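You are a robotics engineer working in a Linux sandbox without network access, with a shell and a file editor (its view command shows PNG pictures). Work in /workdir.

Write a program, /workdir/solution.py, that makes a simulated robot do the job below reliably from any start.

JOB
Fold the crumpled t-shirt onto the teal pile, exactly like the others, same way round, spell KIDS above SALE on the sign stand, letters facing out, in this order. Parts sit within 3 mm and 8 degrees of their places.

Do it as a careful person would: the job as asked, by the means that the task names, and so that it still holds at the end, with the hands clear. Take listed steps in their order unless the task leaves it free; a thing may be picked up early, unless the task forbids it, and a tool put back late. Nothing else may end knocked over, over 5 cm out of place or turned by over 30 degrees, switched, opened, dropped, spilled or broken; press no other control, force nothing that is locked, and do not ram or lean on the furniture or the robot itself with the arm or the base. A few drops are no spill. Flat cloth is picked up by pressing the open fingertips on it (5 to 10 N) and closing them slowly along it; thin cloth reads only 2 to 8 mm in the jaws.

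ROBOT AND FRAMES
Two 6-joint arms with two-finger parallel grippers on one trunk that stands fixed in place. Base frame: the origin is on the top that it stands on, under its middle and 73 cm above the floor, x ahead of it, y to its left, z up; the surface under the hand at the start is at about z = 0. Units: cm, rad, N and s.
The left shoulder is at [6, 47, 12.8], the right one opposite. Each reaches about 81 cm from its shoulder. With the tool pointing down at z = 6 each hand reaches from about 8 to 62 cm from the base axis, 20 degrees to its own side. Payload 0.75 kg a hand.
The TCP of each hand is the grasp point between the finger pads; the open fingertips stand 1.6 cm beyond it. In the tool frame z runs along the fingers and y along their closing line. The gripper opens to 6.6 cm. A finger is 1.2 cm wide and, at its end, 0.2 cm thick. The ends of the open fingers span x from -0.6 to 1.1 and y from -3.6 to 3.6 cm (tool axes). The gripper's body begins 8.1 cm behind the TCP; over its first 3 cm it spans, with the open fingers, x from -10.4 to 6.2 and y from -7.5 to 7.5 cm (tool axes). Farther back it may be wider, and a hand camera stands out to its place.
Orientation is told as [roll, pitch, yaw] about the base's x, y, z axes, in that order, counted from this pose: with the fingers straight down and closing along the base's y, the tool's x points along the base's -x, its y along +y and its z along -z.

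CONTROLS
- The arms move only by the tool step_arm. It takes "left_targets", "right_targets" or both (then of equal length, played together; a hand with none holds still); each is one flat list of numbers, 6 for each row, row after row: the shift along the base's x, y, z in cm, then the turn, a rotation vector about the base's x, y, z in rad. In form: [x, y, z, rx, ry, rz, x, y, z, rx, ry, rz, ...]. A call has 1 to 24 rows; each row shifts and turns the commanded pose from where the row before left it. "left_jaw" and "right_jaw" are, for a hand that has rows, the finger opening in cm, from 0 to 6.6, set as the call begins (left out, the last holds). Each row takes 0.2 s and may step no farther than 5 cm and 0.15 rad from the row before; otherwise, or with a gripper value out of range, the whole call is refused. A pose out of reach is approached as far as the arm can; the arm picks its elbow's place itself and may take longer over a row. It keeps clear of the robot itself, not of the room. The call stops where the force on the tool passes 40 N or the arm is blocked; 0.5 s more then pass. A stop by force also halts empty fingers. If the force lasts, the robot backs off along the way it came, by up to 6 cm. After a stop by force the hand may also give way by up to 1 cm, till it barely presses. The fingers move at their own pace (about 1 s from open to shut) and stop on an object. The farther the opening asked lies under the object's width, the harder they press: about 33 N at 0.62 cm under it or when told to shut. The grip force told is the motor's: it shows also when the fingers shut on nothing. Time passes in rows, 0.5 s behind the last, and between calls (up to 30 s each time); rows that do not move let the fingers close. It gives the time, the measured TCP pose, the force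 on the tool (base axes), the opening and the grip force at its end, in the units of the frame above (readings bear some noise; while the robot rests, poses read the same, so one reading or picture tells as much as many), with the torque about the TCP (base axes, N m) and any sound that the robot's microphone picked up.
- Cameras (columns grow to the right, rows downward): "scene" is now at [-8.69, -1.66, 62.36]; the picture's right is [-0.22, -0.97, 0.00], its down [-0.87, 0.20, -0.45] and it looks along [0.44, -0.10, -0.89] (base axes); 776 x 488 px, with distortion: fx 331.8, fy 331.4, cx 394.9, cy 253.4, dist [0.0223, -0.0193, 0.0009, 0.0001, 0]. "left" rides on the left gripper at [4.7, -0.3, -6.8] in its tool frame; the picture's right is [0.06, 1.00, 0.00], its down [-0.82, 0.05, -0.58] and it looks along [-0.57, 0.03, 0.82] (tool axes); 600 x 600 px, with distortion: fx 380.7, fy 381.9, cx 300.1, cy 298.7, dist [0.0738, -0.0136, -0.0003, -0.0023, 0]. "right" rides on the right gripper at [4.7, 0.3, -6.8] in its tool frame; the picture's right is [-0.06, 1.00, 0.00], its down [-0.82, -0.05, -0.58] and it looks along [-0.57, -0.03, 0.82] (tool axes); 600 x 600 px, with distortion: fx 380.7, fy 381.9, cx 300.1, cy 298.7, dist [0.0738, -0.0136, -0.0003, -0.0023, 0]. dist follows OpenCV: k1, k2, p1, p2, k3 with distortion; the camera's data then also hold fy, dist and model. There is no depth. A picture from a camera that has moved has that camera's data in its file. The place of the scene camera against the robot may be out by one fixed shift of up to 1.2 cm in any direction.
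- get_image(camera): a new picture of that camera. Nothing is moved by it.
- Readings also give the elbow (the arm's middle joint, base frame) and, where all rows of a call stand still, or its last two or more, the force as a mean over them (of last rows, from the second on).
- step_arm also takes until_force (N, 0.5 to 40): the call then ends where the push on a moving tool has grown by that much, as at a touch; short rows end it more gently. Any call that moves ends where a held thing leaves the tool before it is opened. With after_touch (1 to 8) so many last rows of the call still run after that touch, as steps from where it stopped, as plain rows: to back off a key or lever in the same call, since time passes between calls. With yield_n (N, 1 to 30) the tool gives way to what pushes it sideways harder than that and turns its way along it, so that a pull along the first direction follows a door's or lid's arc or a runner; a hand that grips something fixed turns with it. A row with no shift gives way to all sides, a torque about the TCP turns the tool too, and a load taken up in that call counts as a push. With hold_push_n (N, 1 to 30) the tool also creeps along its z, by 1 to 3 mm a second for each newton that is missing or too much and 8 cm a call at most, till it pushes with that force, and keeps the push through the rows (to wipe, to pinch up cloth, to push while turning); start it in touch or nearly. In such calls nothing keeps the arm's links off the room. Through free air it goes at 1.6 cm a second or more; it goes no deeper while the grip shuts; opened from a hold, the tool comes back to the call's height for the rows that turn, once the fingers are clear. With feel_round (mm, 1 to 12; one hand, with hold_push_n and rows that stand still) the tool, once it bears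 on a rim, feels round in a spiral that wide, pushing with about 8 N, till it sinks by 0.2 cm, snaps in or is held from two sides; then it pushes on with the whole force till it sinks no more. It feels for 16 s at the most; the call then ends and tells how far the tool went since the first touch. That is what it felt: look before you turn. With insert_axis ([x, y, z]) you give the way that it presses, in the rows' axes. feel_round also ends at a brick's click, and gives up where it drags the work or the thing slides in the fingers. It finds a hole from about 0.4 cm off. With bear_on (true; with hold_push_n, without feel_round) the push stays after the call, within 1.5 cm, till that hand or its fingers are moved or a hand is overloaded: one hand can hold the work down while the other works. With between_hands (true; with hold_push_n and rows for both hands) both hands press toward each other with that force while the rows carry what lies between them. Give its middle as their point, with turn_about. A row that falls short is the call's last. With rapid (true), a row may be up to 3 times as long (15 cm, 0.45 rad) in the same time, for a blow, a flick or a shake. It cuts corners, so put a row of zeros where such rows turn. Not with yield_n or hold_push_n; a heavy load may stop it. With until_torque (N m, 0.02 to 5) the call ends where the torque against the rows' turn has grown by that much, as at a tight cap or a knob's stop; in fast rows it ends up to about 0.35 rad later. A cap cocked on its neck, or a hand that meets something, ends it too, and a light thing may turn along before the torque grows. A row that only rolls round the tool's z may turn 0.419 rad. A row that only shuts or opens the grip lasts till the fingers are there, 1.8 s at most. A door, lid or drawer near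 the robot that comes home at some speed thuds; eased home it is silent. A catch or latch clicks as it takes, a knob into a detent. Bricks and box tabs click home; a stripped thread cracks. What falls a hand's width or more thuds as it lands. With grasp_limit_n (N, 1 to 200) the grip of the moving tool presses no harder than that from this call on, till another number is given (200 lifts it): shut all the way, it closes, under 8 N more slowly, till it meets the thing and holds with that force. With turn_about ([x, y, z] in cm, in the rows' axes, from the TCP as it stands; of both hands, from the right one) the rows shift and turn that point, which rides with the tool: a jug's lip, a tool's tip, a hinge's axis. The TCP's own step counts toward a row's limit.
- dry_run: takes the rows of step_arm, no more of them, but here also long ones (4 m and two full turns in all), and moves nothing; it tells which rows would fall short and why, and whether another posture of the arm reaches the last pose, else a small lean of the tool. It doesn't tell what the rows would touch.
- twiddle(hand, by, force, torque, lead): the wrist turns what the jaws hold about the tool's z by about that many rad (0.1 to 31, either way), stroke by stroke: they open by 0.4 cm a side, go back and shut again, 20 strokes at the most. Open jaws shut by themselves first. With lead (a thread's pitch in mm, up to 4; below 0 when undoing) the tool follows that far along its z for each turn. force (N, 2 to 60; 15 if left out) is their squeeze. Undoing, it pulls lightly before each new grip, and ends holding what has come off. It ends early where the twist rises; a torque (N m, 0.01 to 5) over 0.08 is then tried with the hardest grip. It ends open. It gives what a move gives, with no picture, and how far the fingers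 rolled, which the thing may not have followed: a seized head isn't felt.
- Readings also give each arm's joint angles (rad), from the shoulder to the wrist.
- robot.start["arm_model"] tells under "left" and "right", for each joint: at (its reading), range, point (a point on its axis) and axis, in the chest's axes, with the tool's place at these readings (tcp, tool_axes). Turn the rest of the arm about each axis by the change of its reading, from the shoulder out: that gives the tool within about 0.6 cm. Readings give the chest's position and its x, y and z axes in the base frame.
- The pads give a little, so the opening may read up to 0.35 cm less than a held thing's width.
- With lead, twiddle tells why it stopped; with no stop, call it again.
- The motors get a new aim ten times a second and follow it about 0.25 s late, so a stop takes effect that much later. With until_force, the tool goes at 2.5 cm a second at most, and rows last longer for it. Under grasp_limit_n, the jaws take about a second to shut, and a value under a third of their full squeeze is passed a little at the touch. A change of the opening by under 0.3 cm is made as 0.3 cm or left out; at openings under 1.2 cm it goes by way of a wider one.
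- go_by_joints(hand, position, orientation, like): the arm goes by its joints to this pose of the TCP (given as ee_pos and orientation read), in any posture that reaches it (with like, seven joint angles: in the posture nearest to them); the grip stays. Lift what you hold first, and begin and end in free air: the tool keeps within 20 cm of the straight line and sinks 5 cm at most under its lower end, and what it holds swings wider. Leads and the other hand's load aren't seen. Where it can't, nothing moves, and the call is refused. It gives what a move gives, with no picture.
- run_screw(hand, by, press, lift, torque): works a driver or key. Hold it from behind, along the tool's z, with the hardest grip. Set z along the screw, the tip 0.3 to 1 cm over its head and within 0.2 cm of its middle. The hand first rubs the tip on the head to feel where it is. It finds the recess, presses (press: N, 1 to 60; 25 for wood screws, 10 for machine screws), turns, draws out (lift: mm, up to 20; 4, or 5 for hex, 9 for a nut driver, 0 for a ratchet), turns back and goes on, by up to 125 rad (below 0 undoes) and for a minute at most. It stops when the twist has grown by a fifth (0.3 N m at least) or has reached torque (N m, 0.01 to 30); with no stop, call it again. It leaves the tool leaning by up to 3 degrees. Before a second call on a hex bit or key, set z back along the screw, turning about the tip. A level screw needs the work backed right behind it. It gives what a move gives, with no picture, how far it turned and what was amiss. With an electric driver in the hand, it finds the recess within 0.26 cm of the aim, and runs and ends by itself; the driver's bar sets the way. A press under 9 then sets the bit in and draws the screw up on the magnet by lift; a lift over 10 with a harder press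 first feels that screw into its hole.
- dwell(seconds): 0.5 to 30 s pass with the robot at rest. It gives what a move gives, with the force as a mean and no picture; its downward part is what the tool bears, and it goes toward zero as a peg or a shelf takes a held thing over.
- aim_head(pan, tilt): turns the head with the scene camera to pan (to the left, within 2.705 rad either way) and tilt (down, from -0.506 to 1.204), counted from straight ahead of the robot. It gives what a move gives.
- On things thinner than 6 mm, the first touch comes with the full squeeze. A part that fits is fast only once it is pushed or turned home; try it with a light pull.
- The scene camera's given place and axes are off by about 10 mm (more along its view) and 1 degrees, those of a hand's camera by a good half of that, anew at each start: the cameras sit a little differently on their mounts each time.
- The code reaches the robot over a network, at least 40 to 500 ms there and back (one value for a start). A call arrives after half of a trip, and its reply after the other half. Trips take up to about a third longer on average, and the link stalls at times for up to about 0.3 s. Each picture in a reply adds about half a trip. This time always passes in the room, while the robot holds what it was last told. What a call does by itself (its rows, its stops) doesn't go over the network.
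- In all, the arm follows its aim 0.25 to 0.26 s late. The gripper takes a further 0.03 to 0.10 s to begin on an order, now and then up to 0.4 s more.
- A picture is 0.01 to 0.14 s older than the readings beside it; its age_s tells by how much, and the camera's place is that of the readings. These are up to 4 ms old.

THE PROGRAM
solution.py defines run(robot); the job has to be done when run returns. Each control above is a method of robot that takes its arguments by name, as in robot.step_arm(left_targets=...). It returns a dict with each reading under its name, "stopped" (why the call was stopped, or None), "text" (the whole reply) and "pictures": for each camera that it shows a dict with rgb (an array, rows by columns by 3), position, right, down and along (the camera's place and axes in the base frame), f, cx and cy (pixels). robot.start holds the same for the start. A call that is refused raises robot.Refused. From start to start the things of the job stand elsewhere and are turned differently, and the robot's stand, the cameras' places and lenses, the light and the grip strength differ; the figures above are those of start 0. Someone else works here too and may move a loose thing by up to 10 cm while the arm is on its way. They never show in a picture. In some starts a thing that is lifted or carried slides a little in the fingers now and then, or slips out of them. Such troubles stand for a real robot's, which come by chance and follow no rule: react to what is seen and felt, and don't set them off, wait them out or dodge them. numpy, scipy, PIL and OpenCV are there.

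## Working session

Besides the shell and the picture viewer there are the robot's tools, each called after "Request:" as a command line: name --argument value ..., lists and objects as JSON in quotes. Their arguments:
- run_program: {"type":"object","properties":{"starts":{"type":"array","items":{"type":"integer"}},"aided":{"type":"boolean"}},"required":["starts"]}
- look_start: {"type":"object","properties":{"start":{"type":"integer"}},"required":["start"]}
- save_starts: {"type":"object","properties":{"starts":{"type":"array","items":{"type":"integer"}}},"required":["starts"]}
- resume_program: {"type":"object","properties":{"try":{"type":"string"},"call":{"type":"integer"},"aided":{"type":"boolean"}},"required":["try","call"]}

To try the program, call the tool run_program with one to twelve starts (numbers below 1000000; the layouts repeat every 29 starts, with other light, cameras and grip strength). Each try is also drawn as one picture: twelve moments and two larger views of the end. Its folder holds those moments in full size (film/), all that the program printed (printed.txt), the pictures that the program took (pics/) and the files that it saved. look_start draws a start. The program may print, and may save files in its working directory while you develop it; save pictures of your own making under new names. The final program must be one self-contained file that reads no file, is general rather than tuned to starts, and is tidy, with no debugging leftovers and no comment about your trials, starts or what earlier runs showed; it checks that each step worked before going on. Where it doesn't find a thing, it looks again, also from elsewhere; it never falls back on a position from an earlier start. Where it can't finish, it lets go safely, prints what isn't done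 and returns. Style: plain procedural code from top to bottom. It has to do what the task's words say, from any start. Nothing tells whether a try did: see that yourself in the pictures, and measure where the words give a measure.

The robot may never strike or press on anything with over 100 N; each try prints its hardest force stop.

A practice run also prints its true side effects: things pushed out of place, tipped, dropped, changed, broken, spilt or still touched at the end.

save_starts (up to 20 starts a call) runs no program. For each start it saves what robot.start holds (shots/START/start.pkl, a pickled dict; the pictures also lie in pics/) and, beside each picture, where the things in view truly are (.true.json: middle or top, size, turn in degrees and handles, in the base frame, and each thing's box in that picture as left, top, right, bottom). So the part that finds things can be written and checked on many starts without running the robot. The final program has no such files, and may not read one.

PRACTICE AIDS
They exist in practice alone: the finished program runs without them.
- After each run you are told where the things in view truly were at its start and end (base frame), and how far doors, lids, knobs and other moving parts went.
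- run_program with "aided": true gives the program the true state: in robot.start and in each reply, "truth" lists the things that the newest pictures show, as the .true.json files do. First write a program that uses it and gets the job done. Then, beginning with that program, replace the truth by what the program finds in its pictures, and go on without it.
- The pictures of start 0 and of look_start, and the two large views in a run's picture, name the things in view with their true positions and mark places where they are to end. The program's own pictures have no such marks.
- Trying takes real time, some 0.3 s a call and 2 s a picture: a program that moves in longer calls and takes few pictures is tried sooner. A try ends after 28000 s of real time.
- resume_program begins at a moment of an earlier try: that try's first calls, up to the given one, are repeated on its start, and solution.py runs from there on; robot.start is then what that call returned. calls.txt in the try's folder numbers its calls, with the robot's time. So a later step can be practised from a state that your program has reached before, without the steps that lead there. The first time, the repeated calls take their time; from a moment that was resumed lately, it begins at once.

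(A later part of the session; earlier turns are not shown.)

```bash
cd /workdir; wc -l src/*.py; cat src/e_spread.py
```

```text
  226 src/a_motion.py
  142 src/b_see.py
  167 src/c_things.py
   67 src/d_stand.py
  306 src/e_spread.py
  288 src/f_fold.py
   71 src/g_letters.py
  205 src/h_sign.py
   31 src/z_run.py
 1503 total


# ---------------------------------------------------------------- handling cloth

MAT = level_grid((2, 66), (-36, 38), .3, .25)
BODY = 31.3


def shirt_cells():
    """The points of the table that the shirt covers, as the head sees it."""
    view = look('scene')
    pile = cover(view, [placed(corners(PILE[0]) * 1.15, S['pile'])])
    mask = cv2.medianBlur(np.uint8(teal(*tinted(view, MAT)) & (sample(view, MAT, pile) < .5)), 3)
    parts = blobs(cv2.morphologyEx(mask, cv2.MORPH_CLOSE, np.ones((5, 5))), 800)
    if not parts:
        raise Trouble('the shirt is not in sight')
    return MAT[binary_fill_holes(parts[0]), :2]


def curtain(x, half, heights):
    """An upright grid across the lane, for looking at hanging cloth."""
    return np.roll(level_grid((S['lane'] - half, S['lane'] + half), heights, x, .25), 1, -1)


def print_shows(grid):
    red, green, blue = tinted(look('scene'), grid)
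    cloth = solid_part(teal(red, green, blue), 5)
    return np.count_nonzero(cloth & (red > .85 * green) & (green > .25)) > 130


def own_cells(cells, frame):
    return turned(cells - frame[:2], -frame[3])


def outline(own, side, x, reach=1.):
    """How far the cloth stands out to one side, at a place along it."""
    return np.max(side * own[abs(own[:, 0] - x) < reach, 1], initial=0)


def tip_toward(cells, way, size=3.):
    """The middle of the bit of cloth that stands out farthest along a bearing."""
    tip = cells[(cells @ unit(way)).argmax()]
    return cells[norm(cells - tip) < size].mean(0)


def over_spot(hand, spot, height):
    """The pose that points at a spot on the table, leaning only so that both fingertips still touch."""
    leans = spot[4:] + np.outer(sorted(np.linspace(-.9, .9, 37), key=abs), unit(spot[3]))
    lean = leans[within_reach(hand, spot[:3] + [0, 0, height], leans).argmax()]
    fingers = pointing(lean)
    return np.r_[spot[:3] + fingers * height / fingers[2], spot[3], lean]


def off_the_tray(spot, jaw):
    """The spot, moved to the left where a fingertip would come down on the tray."""
    least = S['tray'][:, 1].max() + 1.4 + jaw / 2 * abs(np.cos(spot[3]))
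    return np.r_[spot[0], max(spot[1], least), spot[2:]] if spot[0] > S['tray'][:, 0].min() - 3.5 else spot


def nip(spots, attempt, jaw=5.5, above=10, slides=None):
    """Presses the open fingertips on the cloth and closes them along it. Gives the hands that have no hold."""
    hands = list(spots)
    lows = {h: over_spot(h, off_the_tray(spots[h], jaw), 3.4) for h in hands}
    follow({h: [lows[h] + [0, 0, above - 3.4, 0, 0, 0]] for h in hands}, jaw=jaw)
    follow({h: [lows[h]] for h in hands}, step=2.5)
    if S['reading']['stopped']:
        return hands
    settle(hands, tries=1)
    push = min(4 + 1.5 * attempt, 8)
    hold(hands, 6, hold_push_n=push)
    show('down', *hands) #dbg
    slides = {h: np.r_[slides[h] if slides else (0, 0), 0, 0, 0, 0] for h in hands}
    send({h: np.outer([.4, .3, .3, 0, 0], slides[h]) for h in hands}, 0, hold_push_n=push)
    S['aim'].update({h: measured(h) - [0, 0, .5, 0, 0, 0] for h in hands})
    show('nip', *hands) #dbg
    return [h for h in hands if width(h) < .12]


def carry(ways, **options):
    """Moves hands that hold cloth."""
    follow(ways, **options)
    if S['reading']['stopped'] or min(width(h) for h in ways) < .07:
        raise Trouble('the cloth has slipped')


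def let_go(hands, jaw=5.5):
    hold(hands, 1, jaw)
    follow({h: [S['aim'][h] + [0, 0, max(0, 16 - S['aim'][h][2]), 0, 0, 0]] for h in hands})
    park(hands)


def drop():
    """Puts down whatever cloth the hands still hold, and takes them away."""
    for hand in HANDS:
        if .07 < width(hand) < 2 and S['aim'][hand][2] > 12:
            move(hand, (32, S['lane'] + 11 * SIDE[hand], 12, azimuth(hand, (32, 0))))
    let_go(HANDS)


def abreast(points, apart, inward=0):
    """Ways for both hands' fingertips, side by side, through points given by x and z, or also by y and a turn."""
    ways = {h: [] for h in HANDS}
    for point, h in itertools.product(points, HANDS):
        x, z, y, turn = (*point, S['lane'], 0)[:4]
        outward = SIDE[h] * unit(PI / 2 + turn)
        ways[h].append(tip_at(h, (*(outward * apart / 2 + (x, y)), z, turn, *(-inward * outward))))
    return ways


def stretch(x, z, apart, most):
    """Draws the hands apart till the cloth no longer sags between them. Gives their distance."""
    for _ in range(3):
        carry(abreast([(x, z)], apart))
        middle = (fingertip(LEFT) + fingertip(RIGHT)) / 2
        grid = curtain(middle[0], apart / 4, (middle[2] - 20, middle[2]))
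        cloth = cv2.medianBlur(np.uint8(teal(*tinted(look('scene'), grid))), 5)
        sag = middle[2] - np.percentile((cloth * grid[..., 2]).max(1), 20)
        slack = min(most, np.hypot(apart, 2 * sag)) - apart
        print('sag', apart, norm(fingertip(LEFT) - fingertip(RIGHT)), sag, slack) #dbg
        apart += slack
        if slack < 1.2:
            break
    return apart


# ---------------------------------------------------------------- spreading the shirt

def take_tip(hand, choose, above=10):
    """Nips the place that is chosen from the shirt's outline."""
    for attempt in range(4):
        cells = shirt_cells()
        spot = choose(cells, 3. + attempt)
        inward = bearing(cells[norm(cells - spot) < 8].mean(0) - spot)
        roll = azimuth(hand, spot) + np.clip(roll_for(hand, spot, inward) - azimuth(hand, spot), -.4 * attempt, .4 * attempt)
        lean = .04 * attempt * unit(roll + PI / 2) * np.sign(np.sin(inward - roll))
        if not nip({hand: np.r_[spot, 0, roll, lean]}, attempt, above=above):
            return
        let_go([hand])
    raise Trouble('the cloth cannot be picked up')


def trail(hand):
    """Hangs the shirt from one hand and draws it out. Gives the chooser of the tip that hung lowest."""
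    side = SIDE[hand]
    end = 26 if hand == LEFT else S['lane'] - 25
    carry({hand: [(*S['aim'][hand][:2], 14), (38, 3 * side, 53, -.9 * side), (26, end - 12 * side, 27, -1.1 * side), (18, end, 14, -1.1 * side)]})
    grip = S['aim'][hand][:2]
    return lambda cells, size: tip_toward(cells, bearing(cells[norm(cells - grip).argmax()] - grip), size)


def take_far_apart():
    """From any heap: takes the shirt by two tips that lie far apart."""
    hand = LEFT
    take_tip(hand, lambda cells, size: tip_toward(cells, 2.4, size), above=14)
    for turn in range(4):
        choose = trail(hand)
        keep = turn > 0 and norm(choose(shirt_cells(), 3) - S['aim'][hand][:2]) > 25
        if not keep:
            let_go([hand])
        hand = OTHER[hand]
        take_tip(hand, choose)
        if keep:
            return
    raise Trouble('the shirt does not hang out')


def take_sleeves():
    """From a shirt that lies nearly flat: takes both sleeves. Gives whether it lay on its front."""
    face_down = not print_shows(MAT)
    for hand in HANDS:
        take_tip(hand, lambda cells, size: tip_toward(cells[cells[:, 0] < 38], SIDE[hand] * PI / 2, size))
    return face_down


def change_hands():
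    """Passes the left hand's sleeve to the right hand, which turns the shirt round."""
    let_go([RIGHT])
    carry({LEFT: [(*S['aim'][LEFT][:2], 14), (45, S['lane'] + 4, 42), (23, S['lane'], 2.5)]})
    let_go([LEFT])
    take_tip(RIGHT, lambda cells, size: tip_toward(cells, PI, size))
    take_tip(LEFT, trail(RIGHT))


def lay_toward():
    """Hangs the shirt between the hands and draws it onto the table. Gives their distance, and whether the print went under."""
    apart = np.clip(norm(fingertip(LEFT) - fingertip(RIGHT)), 20, 43)
    rise(HANDS, 13)
    apart = stretch(40, 40, apart, 45)
    face_down = print_shows(curtain(40, 14, (14, 42)))
    carry(abreast([(60, 38)], apart, .5), step=4)
    carry(abreast([(19.5, 2.2)], apart, .5), step=4)
    print('laid', apart, face_down) #dbg
    return apart, face_down


def find_hem(cells):
    """The middle and the outward bearing of the hem, if it lies open at the far side."""
    found = []
    for way in np.radians(np.arange(-36, 37, 2)):
        own = turned(cells, -way)
        edge = np.percentile(own[:, 0], 99)
        strip = own[own[:, 0] > edge - 17, 1]
        middle = np.median(strip)
        filled = np.sign(BODY / 2 - abs(strip - middle)).sum() / (16 * 17 * BODY)
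        found.append((filled, turned([edge + .3, middle], way), way))
    filled, middle, way = max(found, key=lambda hem: hem[0])
    print('hem', middle, way, filled) #dbg
    return (middle, way) if filled > .945 else None


def bare_hem(lay_on_front):
    """Changes the holds on the shirt till it lies on its front with the hem open, and lets go."""
    changes = []
    for _ in range(10):
        apart, face_down = lay_toward()
        cells = shirt_cells()
        if find_hem(cells):
            if face_down or lay_on_front:
                return let_go(HANDS)
            changes = []
            change_hands()
        elif len(changes) < 3:
            # Held across from a sleeve to the hem, the hand nearer to the far tip has the hem; held along one side, the other.
            hand = LEFT if (tip_toward(cells, 0)[1] > S['lane']) == (apart > 36) else RIGHT
            hand = OTHER[hand] if changes[-2:] == [hand, hand] else hand
            changes.append(hand)
            let_go([hand])
            take_tip(hand, lambda cells, size: tip_toward(cells[cells[:, 0] > cells[:, 0].max() - 7], .6 * SIDE[hand], size))
        else:
            break
        lay_on_front = False
    raise Trouble('the hem does not come to lie open')


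def hem_corners(cells, middle, way, attempt):
    """The spots at which to nip the hem's corners."""
    ends = cells[norm(cells - middle) < 21]
    spots, inset = {}, 1.15 + .15 * attempt
    for h in HANDS:
        outward, sideways = unit(way), SIDE[h] * unit(way + PI / 2)
        near = cells[norm(cells - ends[(ends @ (outward + sideways)).argmax()]) < 5]
        spot = outward * (np.percentile(near @ outward, 85) - inset) + sideways * (np.percentile(near @ sideways, 85) - inset)
        spots[h] = np.r_[spot, 0, way, -(.03 + .015 * attempt) * sideways]
    return spots


def lay_by_hem():
    """Hangs the shirt by its hem's corners and draws it out away from the robot, still held."""
    for attempt in range(4):
        cells = shirt_cells()
        hem = find_hem(cells)
        if not hem:
            raise Trouble('the hem does not lie open')
        if not nip(hem_corners(cells, *hem, attempt), attempt + 1, 4.5):
            break
        let_go(HANDS, 4)
    else:
        raise Trouble('the hem cannot be picked up')
    middle, way = hem
    x, y = middle - 6 * unit(way)
    carry(abreast([(x, 13, y, way), (36, 31, S['lane'], way / 2)], 26.5))
    apart = stretch(34, 45.5, 26.5, 30) + .7
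    carry(abreast([(11, 46)], apart))
    carry(abreast([(17, 41), (44, 10), (51, 4), (56.5, 1.6)], apart), step=4.9)


def neck_of(own):
    """The two points of the neck, on cloth that lies along its frame's x."""
    return np.array([tip_toward(own[abs(own[:, 1] - 5.5 * side) < 4], PI, 1) - [.5, 0] for side in (1, -1)])


def spread_pose():
    """The frame, from the neck toward the hem, and the length of a shirt that lies spread with its hem held; None if it does not."""
    cells = shirt_cells()
    frame = upright(*(fingertip(LEFT) + fingertip(RIGHT))[:2] / 2 + [1.2, 0], 0, 0)
    own, xs = own_cells(cells, frame), np.arange(-22, -4.)
    slope, offset = np.polyfit(xs, [(outline(own, 1, x) - outline(own, -1, x)) / 2 for x in xs], 1)
    hem = shifted(frame, [0, offset, 0], slope)
    tips = neck_of(own_cells(cells, hem))
    neck = placed([*tips.mean(0), 0], hem)
    frame, length = upright(*neck, bearing(hem[:3] - neck)), norm(hem[:3] - neck)
    own = own_cells(cells, frame)
    body = min(outline(own, side, x) for side in (1, -1) for x in np.arange(8, length - 5))
    sleeves = [outline(own, side, 14) for side in (1, -1)]
    print('pose', frame[:4], 'length', length, 'body', body, 'sleeves', *sleeves, 'tips', *tips) #dbg
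    if abs(frame[3]) < .2 and 41 < length < 46 and body > 13.5 and min(sleeves) > 16.8 and np.ptp(tips[:, 0]) < 2.5 and not print_shows(MAT):
        return frame, length


def spread_shirt():
    """Gets the shirt lying flat on its front, with its hem away from the robot and in both hands."""
    take = take_far_apart
    for _ in range(12):
        try:
            bare_hem(take())
            lay_by_hem()
            found = spread_pose()
            if found:
                return found
            let_go(HANDS, 4)
            take = take_sleeves
        except Trouble as trouble:
            print(trouble)
            drop()
            take = take_far_apart
    raise Trouble('the shirt cannot be spread')
```

```bash
cd /workdir; cat src/f_fold.py; cat src/z_run.py
```

```text
# ---------------------------------------------------------------- folding the shirt

HALF = 8.45
SUN = np.array([-3.6, 0, 0])


def in_frame(frame, hand, x, y, z, roll=0, lean=0):
    """A hand's pose on its own side of a frame's x axis, rolled and leaning toward that axis."""
    side = SIDE[hand]
    return np.r_[placed([x, side * y, z], frame), frame[3] - side * roll, turned([0, -side * lean], frame[3])]


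def mirrored(frame, points):
    return {h: [tip_at(h, in_frame(frame, h, *point)) for point in points] for h in HANDS}


def fold_hem_corners(frame):
    """Brings the held corners of the hem in toward the middle, and lets go."""
    ways = {}
    for h in HANDS:
        x, y, _ = abs(local(fingertip(h), frame))
        radius, roll = y - HALF + .4, -SIDE[h] * (S['aim'][h][3] - frame[3])
        ways[h] = [tip_at(h, in_frame(frame, h, x - t / 6, y - radius * (1 - np.cos(t)), 2 + .85 * radius * np.sin(t), roll, min(.65, t / 3)))
                   for t in np.arange(1, 7) * PI / 6]
    carry(ways, step=2.5)
    settle(HANDS, tries=1)
    show('over', *HANDS) #dbg
    hold(HANDS, 1, 1.8)
    rise(HANDS, 8, step=2)
    let_go(HANDS, 3)


def fold_sleeve(hand, frame):
    """Takes a sleeve by its outer edge and lays it across the back."""
    side = SIDE[hand]
    inward = turned([0, -side], frame[3])
    for attempt in range(4):
        start = outline(own_cells(shirt_cells(), frame), side, 14) - 2.4 - .2 * attempt
        if not nip({hand: in_frame(frame, hand, 14, start + 2, 0, 0, .05 + .04 * attempt)}, attempt, 4, 8, {hand: 2 * inward}):
            break
        let_go([hand])
    else:
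        raise Trouble('the sleeve cannot be picked up')
    radius = start - HALF
    arc = [in_frame(frame, hand, 14, start - radius * (1 - np.cos(t)), .4 + t * .95 + radius * np.sin(t)) - [0, 0, 0, 0, t / 6.5, 0]
           for t in np.arange(1, 9) * PI / 8]
    carry({hand: [tip_at(hand, pose) for pose in arc]}, step=3)
    settle([hand], .4, 1)
    for _ in range(2):
        own = own_cells(shirt_cells(), frame)
        excess = np.mean([outline(own, side, x) for x in range(8, 17)]) - HALF
        print('excess', hand, excess) #dbg
        if excess < .3:
            break
        carry({hand: [S['aim'][hand] + np.r_[min(1.7 * excess, 4) * inward, 0, 0, 0, 0]]}, step=1.5)
    show('over', hand) #dbg
    hold([hand], 1, 1.6)
    move(hand, S['aim'][hand] + np.r_[1.5 * inward, 4, 0, 0, 0], step=1.5)
    let_go([hand], 3)


def fold_strip(frame, length):
    """Folds both sides onto the back. Gives the frame of the strip."""
    fold_hem_corners(frame)
    for hand in HANDS:
        fold_sleeve(hand, frame)
    cells = shirt_cells()
    own = own_cells(cells, frame)
    hem = placed([length, (outline(own, 1, length - 4) - outline(own, -1, length - 4)) / 2, 0], frame)
    neck = placed([*neck_of(own).mean(0), 0], frame)
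    frame, length = upright(*neck, bearing(hem - neck)), norm(hem - neck) - .5
    edges = [outline(own_cells(cells, frame), side, x, 2) for side in (1, -1) for x in np.arange(4, length - 4, 4)]
    print('strip', frame[:4], length, np.round(edges, 1)) #dbg
    if min(edges) < 6.3 or max(edges) > 11.2:
        raise Trouble('the sides are not folded straight')
    return frame


def nip_sides(cells, frame, x, roll, least):
    """Takes both side edges with all that lies under them. Gives the frame between the hands and half their distance."""
    edges = {h: outline(own_cells(cells, frame), SIDE[h], x, 1.5) for h in HANDS}
    follow(mirrored(frame, [(x + 4 * np.sign(roll), 14, 13, roll, .3)]))
    hands = HANDS
    for attempt in range(3):
        nip({h: in_frame(frame, h, x, edges[h] - 1.5, 0, roll, .2) for h in hands}, attempt, 5, 8,
            {h: turned([0, -SIDE[h] * min(1.8 + .4 * attempt, 2.5)], frame[3]) for h in hands})
        hands = [h for h in hands if width(h) < least]
        if not hands:
            ys = [local(fingertip(h), frame)[1] for h in HANDS]
            return shifted(frame, [0, np.mean(ys), 0]), (ys[0] - ys[1]) / 2
        hold(hands, 1, 3)
        follow({h: [in_frame(frame, h, x, edges[h] - .5, 8, roll, .2)] for h in hands}, step=2)
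    raise Trouble('the folded edges cannot be picked up')


def release_sides(frame, x, half, z):
    send({h: in_frame(upright(0, 0, 0, frame[3]), h, 0, -.4, .5) * [1, 1, 1, 0, 0, 0] for h in HANDS}, 3.2)
    hold(HANDS, 2)
    S['aim'].update({h: measured(h) for h in HANDS})
    follow(mirrored(frame, [(x, half + 3, z + 3.2, 0, .7), (x, 14, z + 10, 0, .6)]), step=2)
    park()


def far_end(cells, frame):
    own = own_cells(cells, frame)
    return np.percentile(own[abs(own[:, 1]) < 6, 0], 99)


def fold_across(frame):
    """Turns the collar's half over onto the hem's half, like a page."""
    cells, x = shirt_cells(), 4.8
    middle, half = nip_sides(cells, frame, x, PI, .2)
    carry(mirrored(middle, [(x + .8, half + .8, 2.8, PI - .4, .5), (x + 3.8, half + 1, 6, PI - 1.1, .75), (x + 9.8, half + 1, 11.5, PI / 2, .75)]), step=2.5)
    drift = np.clip(far_end(shirt_cells(), frame) - far_end(cells, frame), -4, 0)
    print('drift', drift) #dbg
    end = 48 + drift - x
    # The hands come down narrow, which keeps the sleeves in, and roll last, which lays the collar out.
    page = [(x + 18.5, 1, 17.5, PI / 2), (end - 9, -.5, 16, PI / 2), (end - 4, -1, 12.5, PI / 2), (end - 1.5, .3, 8, 1.4),
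            (end - .3, 1.5, 4.5, 1.2), (end, 1.5, 3.8, .5), (end, 1.5, 3.2, -.1)]
    carry(mirrored(frame, [(along, half + wider, z, roll, .75) for along, wider, z, roll in page]), step=2.5)
    settle(HANDS, tries=1)
    show('over', *HANDS) #dbg
    release_sides(frame, end, half + 1.5, 3.2)


def see_print(view, near, z):
    """The pose of a folded shirt, going by the sun and the white wave of its print."""
    grid = level_grid(near[0] + np.array([-13, 9]), near[1] + np.array([-11, 11]), z, .1)
    red, green, blue = tinted(view, grid)
    cloth = teal(red, green, blue)
    if cloth.mean() < .2:
        return None
    bright = solid_part(cloth, 15) & (green > 1.25 * np.median(green[cloth]))
    for sun in blobs(bright & (blue < .75 * green), 1200):
        middle = grid[sun].mean(0)
        for wave in blobs(bright & (blue > .85 * green) & (red > .7 * green) & (norm(grid - middle) < 8.5), 400):
            return shifted(upright(*middle[:2], 0, -np.polyfit(grid[wave, 1], grid[wave, 0], 1)[0]), -SUN)


def neat_bundle(cells, frame):
    """The frame at the middle of a neat bundle's fold, and the pose of its print in the bundle's own frame."""
    boxes = {turn: np.percentile(turned(cells, -turn), (2, 98), 0) for turn in frame[3] + np.arange(-.3, .3, .01)}
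    turn = min(boxes, key=lambda turn: np.prod(np.diff(boxes[turn], axis=0)))
    bundle, size = upright(*turned(boxes[turn].mean(0), turn), 0, turn), np.diff(boxes[turn], axis=0)[0] / .96
    own = own_cells(cells, bundle)
    edges = np.array([[outline(own, side, x, .5) for x in np.arange(-8, 8)] for side in (1, -1)])
    filled, stray = len(cells) / 16 / size.prod(), (edges.max(1) - np.median(edges, 1)).max()
    shown = see_print(look('scene'), bundle, 2)
    print('bundle', bundle[:4], size, filled, stray, shown is not None and local(shown[:3], bundle)[:2], shown is not None and shown[3] - turn) #dbg
    if shown is not None:
        along, beside, _ = local(placed(SUN, shown), bundle)
        print('sun', size[0] / 2 - along, beside) #dbg
        if 20.3 < size[0] < 25 and 16.8 < size[1] < 20.8 and filled > .9 and stray < 1.7 and abs(beside) < 1.6 and 10.8 < size[0] / 2 - along < 17:
            # The bundle's height makes it seem to reach farther from the camera than it does.
            return shifted(bundle, [-size[0] / 2, 0, 0]), carried(shown, shifted(bundle, [-1.1, .3, 0]), NOWHERE)
    raise Trouble('the fold is not neat')


# ---------------------------------------------------------------- laying the shirt on the pile

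def push_pile(hand, goal):
    """Slides the pile to the left or the right, with two fingertips at its lowest edge."""
    a, d = S['pile'][:2], goal[:2]
    side, run = np.sign(a[1] - d[1]), norm(d - a) / 3
    b, c = a - side * run * unit(S['pile'][3] / 2 + PI / 2), d + side * run * unit(goal[3] + PI / 2)
    if run > 10:
        b[0] = max(b[0], STAND_ASIDE[0] + 19.3)
    track = [upright(*((1 - t) ** 3 * a + 3 * t * (1 - t) * ((1 - t) * b + t * c) + t ** 3 * d), 0,
                     bearing(side * ((1 - t) ** 2 * (b - a) + 2 * t * (1 - t) * (c - b) + t * t * (d - c))) + PI / 2) for t in np.linspace(0, 1, 13)]
    track = [pile for pile in track if hand == LEFT or pile[1] < 24]

    def beside(pile, y, z=3.1):
        return np.r_[placed([0, side * y, z], pile), pile[3] + side * PI / 2, turned([0, -side * .05], pile[3])]

    rise([hand], 18)
    move(hand, beside(track[0], 13.5, 18), jaw=OPEN)
    move(hand, beside(track[0], 13.5), step=2.5)
    settle([hand], .2)
    # The table ends close to the pile's left, so the fingers come down on it only when the pile is under way.
    move(hand, beside(track[0], 9.5), step=1.5)
    show('leg', hand) #dbg
    move(hand, *[beside(pile, 10) for pile in track[1:]], step=4.9, hold_push_n=2)
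    show('leg', hand) #dbg
    S['aim'][hand] = end = measured(hand)
    move(hand, end + [0, 3 * side, 1.5, 0, 0, 0], end + [0, 4 * side, 13, 0, 0, 0], step=2.5)
    park([hand])


def fetch_pile(fold):
    """Pushes the pile in front of the bundle's fold."""
    goal = shifted(fold, [-14, 0, 0])
    for _ in range(3):
        push_pile(LEFT, goal)
        shown = see_print(look('scene'), goal, PILE_TOP)
        S['pile'] = find(lambda view: see_pile(view, goal[1] + 3), 'the pile') if shown is None else shown
        print('pile', S['pile'][:4], 'goal', goal[:4]); truth('folded teal t-shirt') #dbg
        if abs(S['pile'][1] - goal[1]) < 3:
            return
    raise Trouble('the pile cannot be fetched')


def return_pile(home):
    """Pushes the pile back to where it stood, the right hand beginning and the left ending."""
    for _ in range(5):
        if abs(S['pile'][1] - home[1]) < 2.5:
            return
        push_pile(RIGHT if S['pile'][1] < 16 else LEFT, home - [0, .7, 0, 0, 0, 0])
        S['pile'] = find(lambda view: see_pile(view, 5, 6), 'the pile')
        print('pile', S['pile'][:4], 'home', home[:4]); truth('folded teal t-shirt') #dbg
    raise Trouble('the pile cannot be pushed back')


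def print_on_pile(own, z, within):
    """The pose of the print on top of the pile, and the pose that it should have."""
    shown, goal = see_print(look('scene'), S['pile'], z), carried(own, NOWHERE, S['pile'])
    print('shown', shown is not None and local(shown[:3], goal)[:2], shown is not None and shown[3] - goal[3]) #dbg
    if shown is None or norm((shown - goal)[:2]) > within or abs(shown[3] - goal[3]) > within / 12:
        raise Trouble('the shirt does not lie square on the pile')
    return shown, goal


def lay_on_pile(cells, fold, own):
    """Takes the bundle by the ends of its fold and draws it up onto the pile, steering by its print."""
    middle, half = nip_sides(cells, fold, 2.1, 0, .35)
    half += 1.4
    pile = shifted(S['pile'], [0, local(middle[:3], fold)[1], 0])
    carry(mirrored(middle, [(3.1, half, 3.5, -.3, .5), (4.6, half, 8, -.8, .75), (3.6, half, 12.5, -.9, .75)]), step=2)
    carry(mirrored(pile, [(7, half, 13, -.9, .75), (0, half, 13, -.8, .75), (-3, half, 10.5, -.6, .75), (-4.3, half, 7.6, -.25, .75)]), step=2)
    grip = shifted(pile, [-4.3, 0, 0])
    for short, z, roll in ((1.5, 7, -.1), (0, 6.6, 0)):
        shown, goal = print_on_pile(own, z - .6, 9)
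        grip = shifted(goal, local(grip[:3], shown) + [short, 0, 0], np.clip(grip[3] - shown[3], -.25, .25))
        carry(mirrored(grip, [(0, half, z, roll, .75)]), step=1)
    show('laid', *HANDS) #dbg
    release_sides(grip, 0, half, 6.4)
    print_on_pile(own, 6, 1.7)


def take_off_pile():
    """Gets a shirt that has gone wrong off the pile and onto the table beyond it."""
    beyond = shifted(S['pile'], [29, 0, 0])
    holders = [h for h in HANDS if .07 < width(h) < 2]
    hand = (holders + [LEFT])[0]
    hold([OTHER[hand]], 1, 4)
    rise(HANDS, 16, step=2)
    park([OTHER[hand]])
    if not holders:
        let_go([hand])
        grid = S['pile'][:3] + level_grid((18, 24), (-14, 14), 1, .5)
        if teal(*tinted(look('scene'), grid)).mean() > .3:
            return
        for attempt, y in enumerate((0, 4, -4)):
            if not nip({hand: shifted(S['pile'], [5, y, PILE_TOP + 1.5], -SIDE[hand] * PI / 4)}, attempt, above=14):
                break
            let_go([hand])
    move(hand, (*S['aim'][hand][:2], 40), (beyond[0] - 12, beyond[1], 42), (*beyond[:2], 8), step=3)
    let_go([hand])


def fold_shirt(home):
    """Folds the shirt on the table, and brings the pile to it for laying it on."""
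    for _ in range(6):
        try:
            frame = fold_strip(*spread_shirt())
            fold_across(frame)
            truth('teal t-shirt') #dbg
            cells = shirt_cells()
            fold, own = neat_bundle(cells, frame)
        except Trouble as trouble:
            print(trouble)
            drop()
            continue
        fetch_pile(fold)
        try:
            lay_on_pile(cells, fold, own)
            truth('teal t-shirt', 'folded teal t-shirt') #dbg
            return_pile(home)
            print_on_pile(own, 6, 3.3)
            return
        except Trouble as trouble:
            print(trouble)
            if S['pile'][1] > 16:
                fetch_pile(fold)
            take_off_pile()
            return_pile(home)
    raise Trouble('the shirt is not folded onto the pile')


# ---------------------------------------------------------------- the job

def run(robot):
    S.update(robot=robot, reading=robot.start, aim={}, fix={}, set=0)
    S['aim'].update({h: measured(h) for h in HANDS})
    to_do = ['fold the shirt onto the pile', 'spell the sign', 'put the sign back and check it']
    try:
        calibrate()
        S['pile'] = pile_home = find(see_pile, 'the pile')
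        S['tray'] = find(see_tray, 'the tray')
        S['lane'] = np.clip(S['tray'][:, 1].max() + 25, -4, 2.5)
        stand_home = find(see_stand, 'the stand')
        print('pile', S['pile'], 'lane', S['lane'], 'stand', stand_home); dump(); S['until'] = UNTIL[0] #dbg
        carry_stand(STAND_ASIDE, (20, 23), 5.5)
        fold_shirt(pile_home)
        truth('teal t-shirt', 'folded teal t-shirt'); dump(); S['until'] = UNTIL[1] #dbg
        to_do.pop(0)
        spell()
        to_do.pop(0)
        read_sign(carry_stand(stand_home, STAND_AT_HAND[:2]))
        print('Done.')
    except Late: #dbg
        print('LATE') #dbg
    except (Trouble, robot.Refused) as trouble:
        print('Stopped: %s. Not done: %s.' % (trouble, ', '.join(to_do)))
        S['aim'].update({h: measured(h) for h in HANDS})
        put_block_aside()
        drop()
    dump() #dbg
```

```bash
cd /workdir; cat src/a_motion.py src/b_see.py
```

```text
import itertools
import re
import cv2
import numpy as np
from scipy.ndimage import binary_fill_holes, gaussian_filter1d
from scipy.optimize import least_squares, minimize
from scipy.spatial.transform import Rotation as Rot

# Lengths are in cm and angles in rad. A pose is (x, y, z, roll, lean x, lean y): the roll about
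# a thing's own z, and the way in which its underside leans from straight down. A hand's fingers
# point along its own -z and close along its y, and its camera rides on its -x side.
LEFT, RIGHT = HANDS = ('left', 'right')
SIDE = {LEFT: 1, RIGHT: -1}
OTHER = {LEFT: RIGHT, RIGHT: LEFT}
SHOULDER = {h: np.array([6., 47. * SIDE[h], 12.8]) for h in HANDS}
PI = np.pi
OPEN = 6.6
UP = np.array([0, 0, 1., 0, 0, 0])
NOWHERE = np.zeros(6)
S = {}


class Trouble(Exception):
    """A step has not worked."""


# ---------------------------------------------------------------- geometry

def wrap(angle, period=2 * PI):
    return (angle + period / 2) % period - period / 2


def unit(angle):
    return np.array([np.cos(angle), np.sin(angle)])


def bearing(v):
    return np.arctan2(v[1], v[0])


def turned(points, angle):
    return np.asarray(points, float) @ np.array([unit(angle), unit(angle + PI / 2)])


def norm(v):
    return np.linalg.norm(v, axis=-1)


def attitude(pose):
    return Rot.from_rotvec([pose[5], -pose[4], 0]) * Rot.from_euler('z', pose[3])


def pose_of(point, turn, near):
    down = turn.apply([0, 0, -1])
    lean = unit(bearing(down)) * np.arccos(np.clip(-down[2], -1, 1))
    roll = (attitude([0, 0, 0, 0, *lean]).inv() * turn).as_rotvec()[2]
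    return np.r_[point, near + wrap(roll - near), lean]


def upright(x, y, z, roll):
    return np.array([x, y, z, roll, 0, 0], float)


def placed(points, pose):
    """Points of a thing's own frame, in the base frame."""
    return np.asarray(points, float) @ attitude(pose).as_matrix().T + pose[:3]


def local(points, pose):
    return (np.asarray(points, float) - pose[:3]) @ attitude(pose).as_matrix()


def shifted(pose, point, roll=0):
    return np.r_[placed(point, pose), pose[3] + roll, pose[4:]]


def carried(pose, old, new):
    """Where a thing gets to when it rides on another that goes from an old pose to a new one."""
    turn = attitude(new) * attitude(old).inv() * attitude(pose)
    return pose_of(placed(local(pose[:3], old), new), turn, pose[3] + new[3] - old[3])


# ---------------------------------------------------------------- moving the arms

def azimuth(hand, point):
    return bearing(np.asarray(point[:2]) - SHOULDER[hand][:2])


def roll_for(hand, point, closing):
    """The roll nearest to the arm's own at which the fingers close along a bearing."""
    return azimuth(hand, point) + wrap(closing - PI / 2 - azimuth(hand, point), PI)


def measured(hand):
    point = S['reading'][hand + '_ee_pos']
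    near = S['aim'][hand][3] if hand in S['aim'] else azimuth(hand, point)
    return pose_of(point, Rot.from_euler('xyz', S['reading'][hand + '_orientation']), near)


def width(hand):
    return S['reading'][hand + '_width']


def pointing(lean):
    angle = norm(lean)[..., None]
    return np.concatenate([lean * np.sinc(angle / PI), -np.cos(angle)], -1)


def within_reach(hand, point, leans):
    """Which leans the arm can take at a point, clear of the trunk and with its elbow kept in."""
    fingers = pointing(leans)
    wrist = point - 20 * fingers - SHOULDER[hand]
    span, way = norm(wrist), np.arctan2(wrist[:, 1], wrist[:, 0])
    slope = np.arcsin(wrist[:, 2] / span) + np.arccos(np.minimum((span ** 2 + 30.6 ** 2 - 30 ** 2) / (61.2 * span), 1))
    elbow = 30.6 * np.c_[np.cos(slope) * np.cos(way), np.cos(slope) * np.sin(way), np.sin(slope)]
    forearm = (wrist - elbow) / 30
    under = np.cross(np.c_[-np.sin(way), np.cos(way), 0 * way], forearm)
    return ((span > 14) & (span < np.interp(point[2], (10, 45), (58.5, 54))) & (wrist[:, 0] > 1.8 + .235 * abs(wrist[:, 1]))
            & (slope > .2) & (elbow[:, 1] + SHOULDER[hand][1] > min(-49, point[1]))
            & ((forearm * fingers).sum(1) > np.cos(2.11)) & ((under * fingers).sum(1) > .1))


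def reachable(hand, pose):
    """The pose with the nearest lean that the arm can take."""
    if within_reach(hand, pose[:3], pose[None, 4:])[0]:
        return pose
    lean = pose[4:]
    for span in (2.2, .2, .03):
        leans = lean + np.mgrid[-1:1:61j, -1:1:61j].reshape(2, -1).T * span
        leans = leans[within_reach(hand, pose[:3], leans)]
        if len(leans):
            lean = leans[norm(leans - pose[4:]).argmin()]
    return np.r_[pose[:4], lean]


def tip_at(hand, pose):
    """The pose that brings the fingertips, rather than the TCP, to a place."""
    pose = np.array(pose, float)
    return np.r_[pose[:3] - 1.6 * pointing(reachable(hand, pose)[4:]), pose[3:]]


def fingertip(hand):
    return placed([0, 0, -1.6], measured(hand))


def rows_of(track):
    axes = Rot.concatenate([attitude(pose) for pose in track])
    return np.c_[np.diff(track[:, :3], axis=0), (axes[1:] * axes[:-1].inv()).as_rotvec()]


def plan(ways, step):
    """Cuts each hand's way into poses one row apart, the hands keeping in time."""
    tracks = {h: S['aim'][h][None] for h in ways}
    for goals in zip(*ways.values()):
        legs = {}
        for h, goal in zip(ways, goals):
            start = tracks[h][-1]
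            end = reachable(h, np.r_[goal, [start[3], 0, 0][len(goal) - 3:]].astype(float))
            legs[h] = np.linspace(start, end, 2 + int(max(norm(end[:3] - start[:3]) / 4, norm(end[3:] - start[3:]) / .3)))
        marks = np.linspace(0, 1, max(len(leg) for leg in legs.values()))
        for h, leg in legs.items():
            legs[h] = np.array([reachable(h, p) if 0 < m < 1 else p for m, p in zip(marks, np.linspace(leg[0], leg[-1], len(marks)))])
        effort = [np.maximum(norm(d[:, :3]) / step, (abs(d[:, 3]) ** 2 + norm(d[:, 4:]) ** 2) ** .5 / .135)
                  for d in (np.diff(leg, axis=0) for leg in legs.values())]
        clock = np.r_[0, np.cumsum(np.max(effort, 0) + 1e-6)]
        for count in range(int(np.ceil(clock[-1] - .001)) or 1, 400):
            ticks = np.linspace(0, clock[-1], count + 1)
            cut = {h: np.array([np.interp(ticks, clock, column) for column in leg.T]).T for h, leg in legs.items()}
            if all(norm(rows_of(c)[:, 3:]).max() < .149 for c in cut.values()):
                break
        tracks = {h: np.r_[tracks[h], cut[h][1:]] for h in ways}
    return tracks


def send(rows, jaw=None, **options):
    for h in rows:
        options[h + '_targets'] = [float(v) for v in np.ravel(rows[h])]
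        if jaw is not None:
            options[h + '_jaw'] = jaw
    S['reading'] = S['robot'].step_arm(**options)
    return S['reading']


def follow(ways, step=4.5, jaw=None, detours=5, **options):
    """Takes the hands through their poses. False where they were stopped or fell short."""
    tracks = plan(ways, step)
    last = len(next(iter(tracks.values()))) - 1
    for first in range(0, last, 24):
        reply = send({h: rows_of(tracks[h][first:first + 25]) for h in ways}, jaw, **options)
        short = re.search(r'as far as the arm can: row (\d+)', reply['text'])
        if reply['stopped'] or short:
            S['aim'].update({h: measured(h) for h in ways})
            done = first + int(short[1]) if short else last
            if reply['stopped'] or done >= last or not detours:
                return False
            rest = {h: tracks[h][min(done + 2, last):] for h in ways}
            return follow(rest, 4.99, jaw, detours - 1, **options)
    S['aim'].update({h: tracks[h][-1] for h in ways})
    return True


def move(hand, *poses, **options):
    return follow({hand: poses}, **options)


def hold(hands, rows=1, jaw=None, **options):
    return send({h: np.zeros((rows, 6)) for h in hands}, jaw, **options)


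def settle(hands, within=.3, tries=2):
    """Makes up for the sag and the friction of the joints."""
    for _ in range(tries):
        miss = {h: np.clip(S['aim'][h][:3] - measured(h)[:3], -2.5, 2.5) for h in hands}
        if max(norm(m) for m in miss.values()) > within:
            send({h: np.r_[miss[h], 0, 0, 0] for h in hands})


def rise(hands, height, **options):
    return follow({h: [S['aim'][h] + [0, 0, max(0, height - S['aim'][h][2]), 0, 0, 0]] for h in hands}, **options)


def park(hands=HANDS):
    """Takes the hands out of the head camera's view of the table."""
    if min(S['aim'][h][2] for h in hands) < 15:
        rise(hands, 16)
    follow({h: [(24, 44 * SIDE[h], 32, 0)] for h in hands})


# ---------------------------------------------------------------- pictures

def look(camera):
    view = dict(S['robot'].get_image(camera=camera)['pictures'][camera])
    view['at'] = np.array(view['position'], float)
    view['axes'] = np.array([view['right'], view['down'], view['along']], float)
    return corrected(view, S['fix'].get(camera, np.zeros(6)))


def corrected(view, fix):
    """The view with its camera shifted and turned, both in the camera's own axes."""
    return dict(view, at=view['at'] + fix[:3] @ view['axes'], axes=Rot.from_rotvec(fix[3:]).as_matrix() @ view['axes'])


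def project(view, points):
    local = (np.asarray(points, float) - view['at']) @ view['axes'].T
    x, y = (local[..., i] / np.maximum(local[..., 2], .1) for i in (0, 1))
    k1, k2, p1, p2, _ = view.get('dist', np.zeros(5))
    r2 = np.minimum(x * x + y * y, 2.5)
    radial = 1 + k1 * r2 + k2 * r2 * r2
    u = x * radial + 2 * p1 * x * y + p2 * (r2 + 2 * x * x)
    v = y * radial + p1 * (r2 + 2 * y * y) + 2 * p2 * x * y
    return np.stack([view['f'] * u + view['cx'], view.get('fy', view['f']) * v + view['cy']], -1)


def level_grid(xs, ys, z, cell):
    x, y = np.meshgrid(np.arange(*xs, cell), np.arange(*ys, cell), indexing='ij')
    return np.stack([x, y, np.full_like(x, z)], -1)


def sample(view, grid, image=None):
    """What the picture shows at a grid of points."""
    pixels = project(view, grid).astype(np.float32)
    image = np.asarray(view['rgb'] if image is None else image, np.float32)
    return cv2.remap(image, pixels[..., 0], pixels[..., 1], cv2.INTER_LINEAR)


def tinted(view, grid=None):
    """Red, green and blue as shares of the table's own, in the picture or at a grid of points."""
    rgb = np.asarray(view['rgb'], np.float32) if grid is None else sample(view, grid)
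    return np.moveaxis(rgb / S['table'], -1, 0)


def blobs(mask, least=1):
    """The connected parts of a mask, the largest first."""
    count, labels, stats, _ = cv2.connectedComponentsWithStats(mask.astype(np.uint8))
    return [labels == i for i in 1 + np.argsort(-stats[1:, 4]) if stats[i, 4] >= least]


def solid_part(mask, gap):
    """A mask with its narrow gaps closed and its holes filled."""
    return binary_fill_holes(cv2.morphologyEx(np.uint8(mask), cv2.MORPH_CLOSE, np.ones((gap, gap))))


def corners(box):
    return np.array(list(itertools.product(*box)), float)


def cover(view, shapes, margin=0):
    """The part of the picture that some convex shapes take up, each given by its corners."""
    mask = np.zeros(view['rgb'].shape[:2], np.uint8)
    for shape in shapes:
        cv2.fillConvexPoly(mask, cv2.convexHull(project(view, shape).astype(np.int32)), 1)
    return cv2.dilate(mask, np.ones((2 * margin + 1,) * 2)) > 0


def finger_shapes(hand):
    gap = width(hand) / 2
    finger = np.r_[corners([(-.5, .5), (gap, gap + .2), (-1.6,)]), corners([(-2.5, 4), (gap, gap + 3), (4,)])]
    return [placed(finger * [1, side, 1], measured(hand)) for side in (1, -1)]


# ---------------------------------------------------------------- setting the cameras right

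def camera_fix(view, marks, doubt, noise):
    """The shift and turn of a camera that bring known points onto their pixels."""
    def misses(fix):
        seen = project(corrected(view, fix), [point for point, _ in marks]) - [pixel for _, pixel in marks]
        return np.r_[seen.ravel() / noise, fix / doubt]
    return least_squares(misses, np.zeros(6), loss='soft_l1', f_scale=1.5).x


def fingertip_mark(view, empty, pose):
    """Where the tip of a shut hand shows to the head, found against a picture without the hand."""
    tip = placed([0, 0, -1.6], pose)
    guess = project(view, tip)
    ahead = guess - project(view, pose[:3])
    green, before = tinted(view)[1], tinted(empty)[1]
    spots = np.argwhere(cv2.blur(1. * ((green < .62 * before) & (green < .5)), (2, 2)) > .7)[:, ::-1] - .5
    spots = spots[norm(spots - guess) < 28]
    if len(spots) < 20:
        return None
    ahead = ahead / norm(ahead)
    reach = spots @ ahead
    pixel = spots[reach > reach.max() - 5].mean(0)
    pixel = pixel + (reach.max() + .5 - pixel @ ahead) * ahead
    return (tip, pixel) if norm(pixel - guess) < 22 else None


def own_fingertip_marks(hand, view, earlier):
    """Where the corners of the open fingertips show to the hand's own camera: they alone are dark in two views."""
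    grey = np.maximum(*(cv2.GaussianBlur(v['rgb'].mean(2), (0, 0), .8) for v in (view, earlier)))
    marks = []
    for side in (1, -1):
        tip = np.array([0, side * width(hand) / 2, -1.6])
        middle, inward, near = project(view, placed([tip, tip - [0, side, 0], tip - [1, 0, 0]], measured(hand)))
        inward, near = ((p - middle) / norm(p - middle) for p in (inward, near))
        left, top = middle.astype(int) - 60
        patch = grey[top:top + 120, left:left + 120]
        spots = np.argwhere(blobs(patch < np.percentile(patch, [2, 70]).mean())[0])[:, ::-1] + [left, top]
        for x, way in ((-.5, near + .9 * inward), (.5, inward - .2 * near)):
            reach = spots @ way
            marks.append((placed(tip + [x, 0, 0], measured(hand)), spots[reach > reach.max() - .7].mean(0)))
    return marks


def calibrate():
    """Sets all three cameras right by where they see the fingertips."""
    S['robot'].aim_head(pan=0, tilt=.95)
    park()
    empty = look('scene')
    S['table'] = np.median(sample(empty, level_grid((10, 60), (-20, 20), 0, 1)), (0, 1))
    marks = []
    for x, y, z, back, inward in ((12, 20, 17, .8, .2), (36, 12, 17, 0, .6), (52, 9, 7, 0, .6)):
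        for height in sorted({17, z}, reverse=True):
            follow({h: [(x, y * SIDE[h], height, 0, -back, -inward * SIDE[h])] for h in HANDS}, jaw=0)
        view = look('scene')
        marks += filter(None, [fingertip_mark(view, empty, measured(h)) for h in HANDS])
    if len(marks) < 3:
        raise Trouble('the head camera does not see the hands')
    S['fix']['scene'] = camera_fix(empty, marks, [.9, .9, 1.3, .015, .015, .015], 2)
    follow({h: [(49, 12 * SIDE[h], 16, 0)] for h in HANDS}, jaw=OPEN)
    hold(HANDS, 2, OPEN)
    earlier = {h: look(h) for h in HANDS}
    follow({h: [(50, 11 * SIDE[h], 9, 0)] for h in HANDS})
    for hand in HANDS:
        view = look(hand)
        fix = camera_fix(view, own_fingertip_marks(hand, view, earlier[hand]), [.5, .5, .6, .008, .008, .008], 1)
        S['fix'][hand] = fix * (norm(fix[3:]) < .05)
    park()
```

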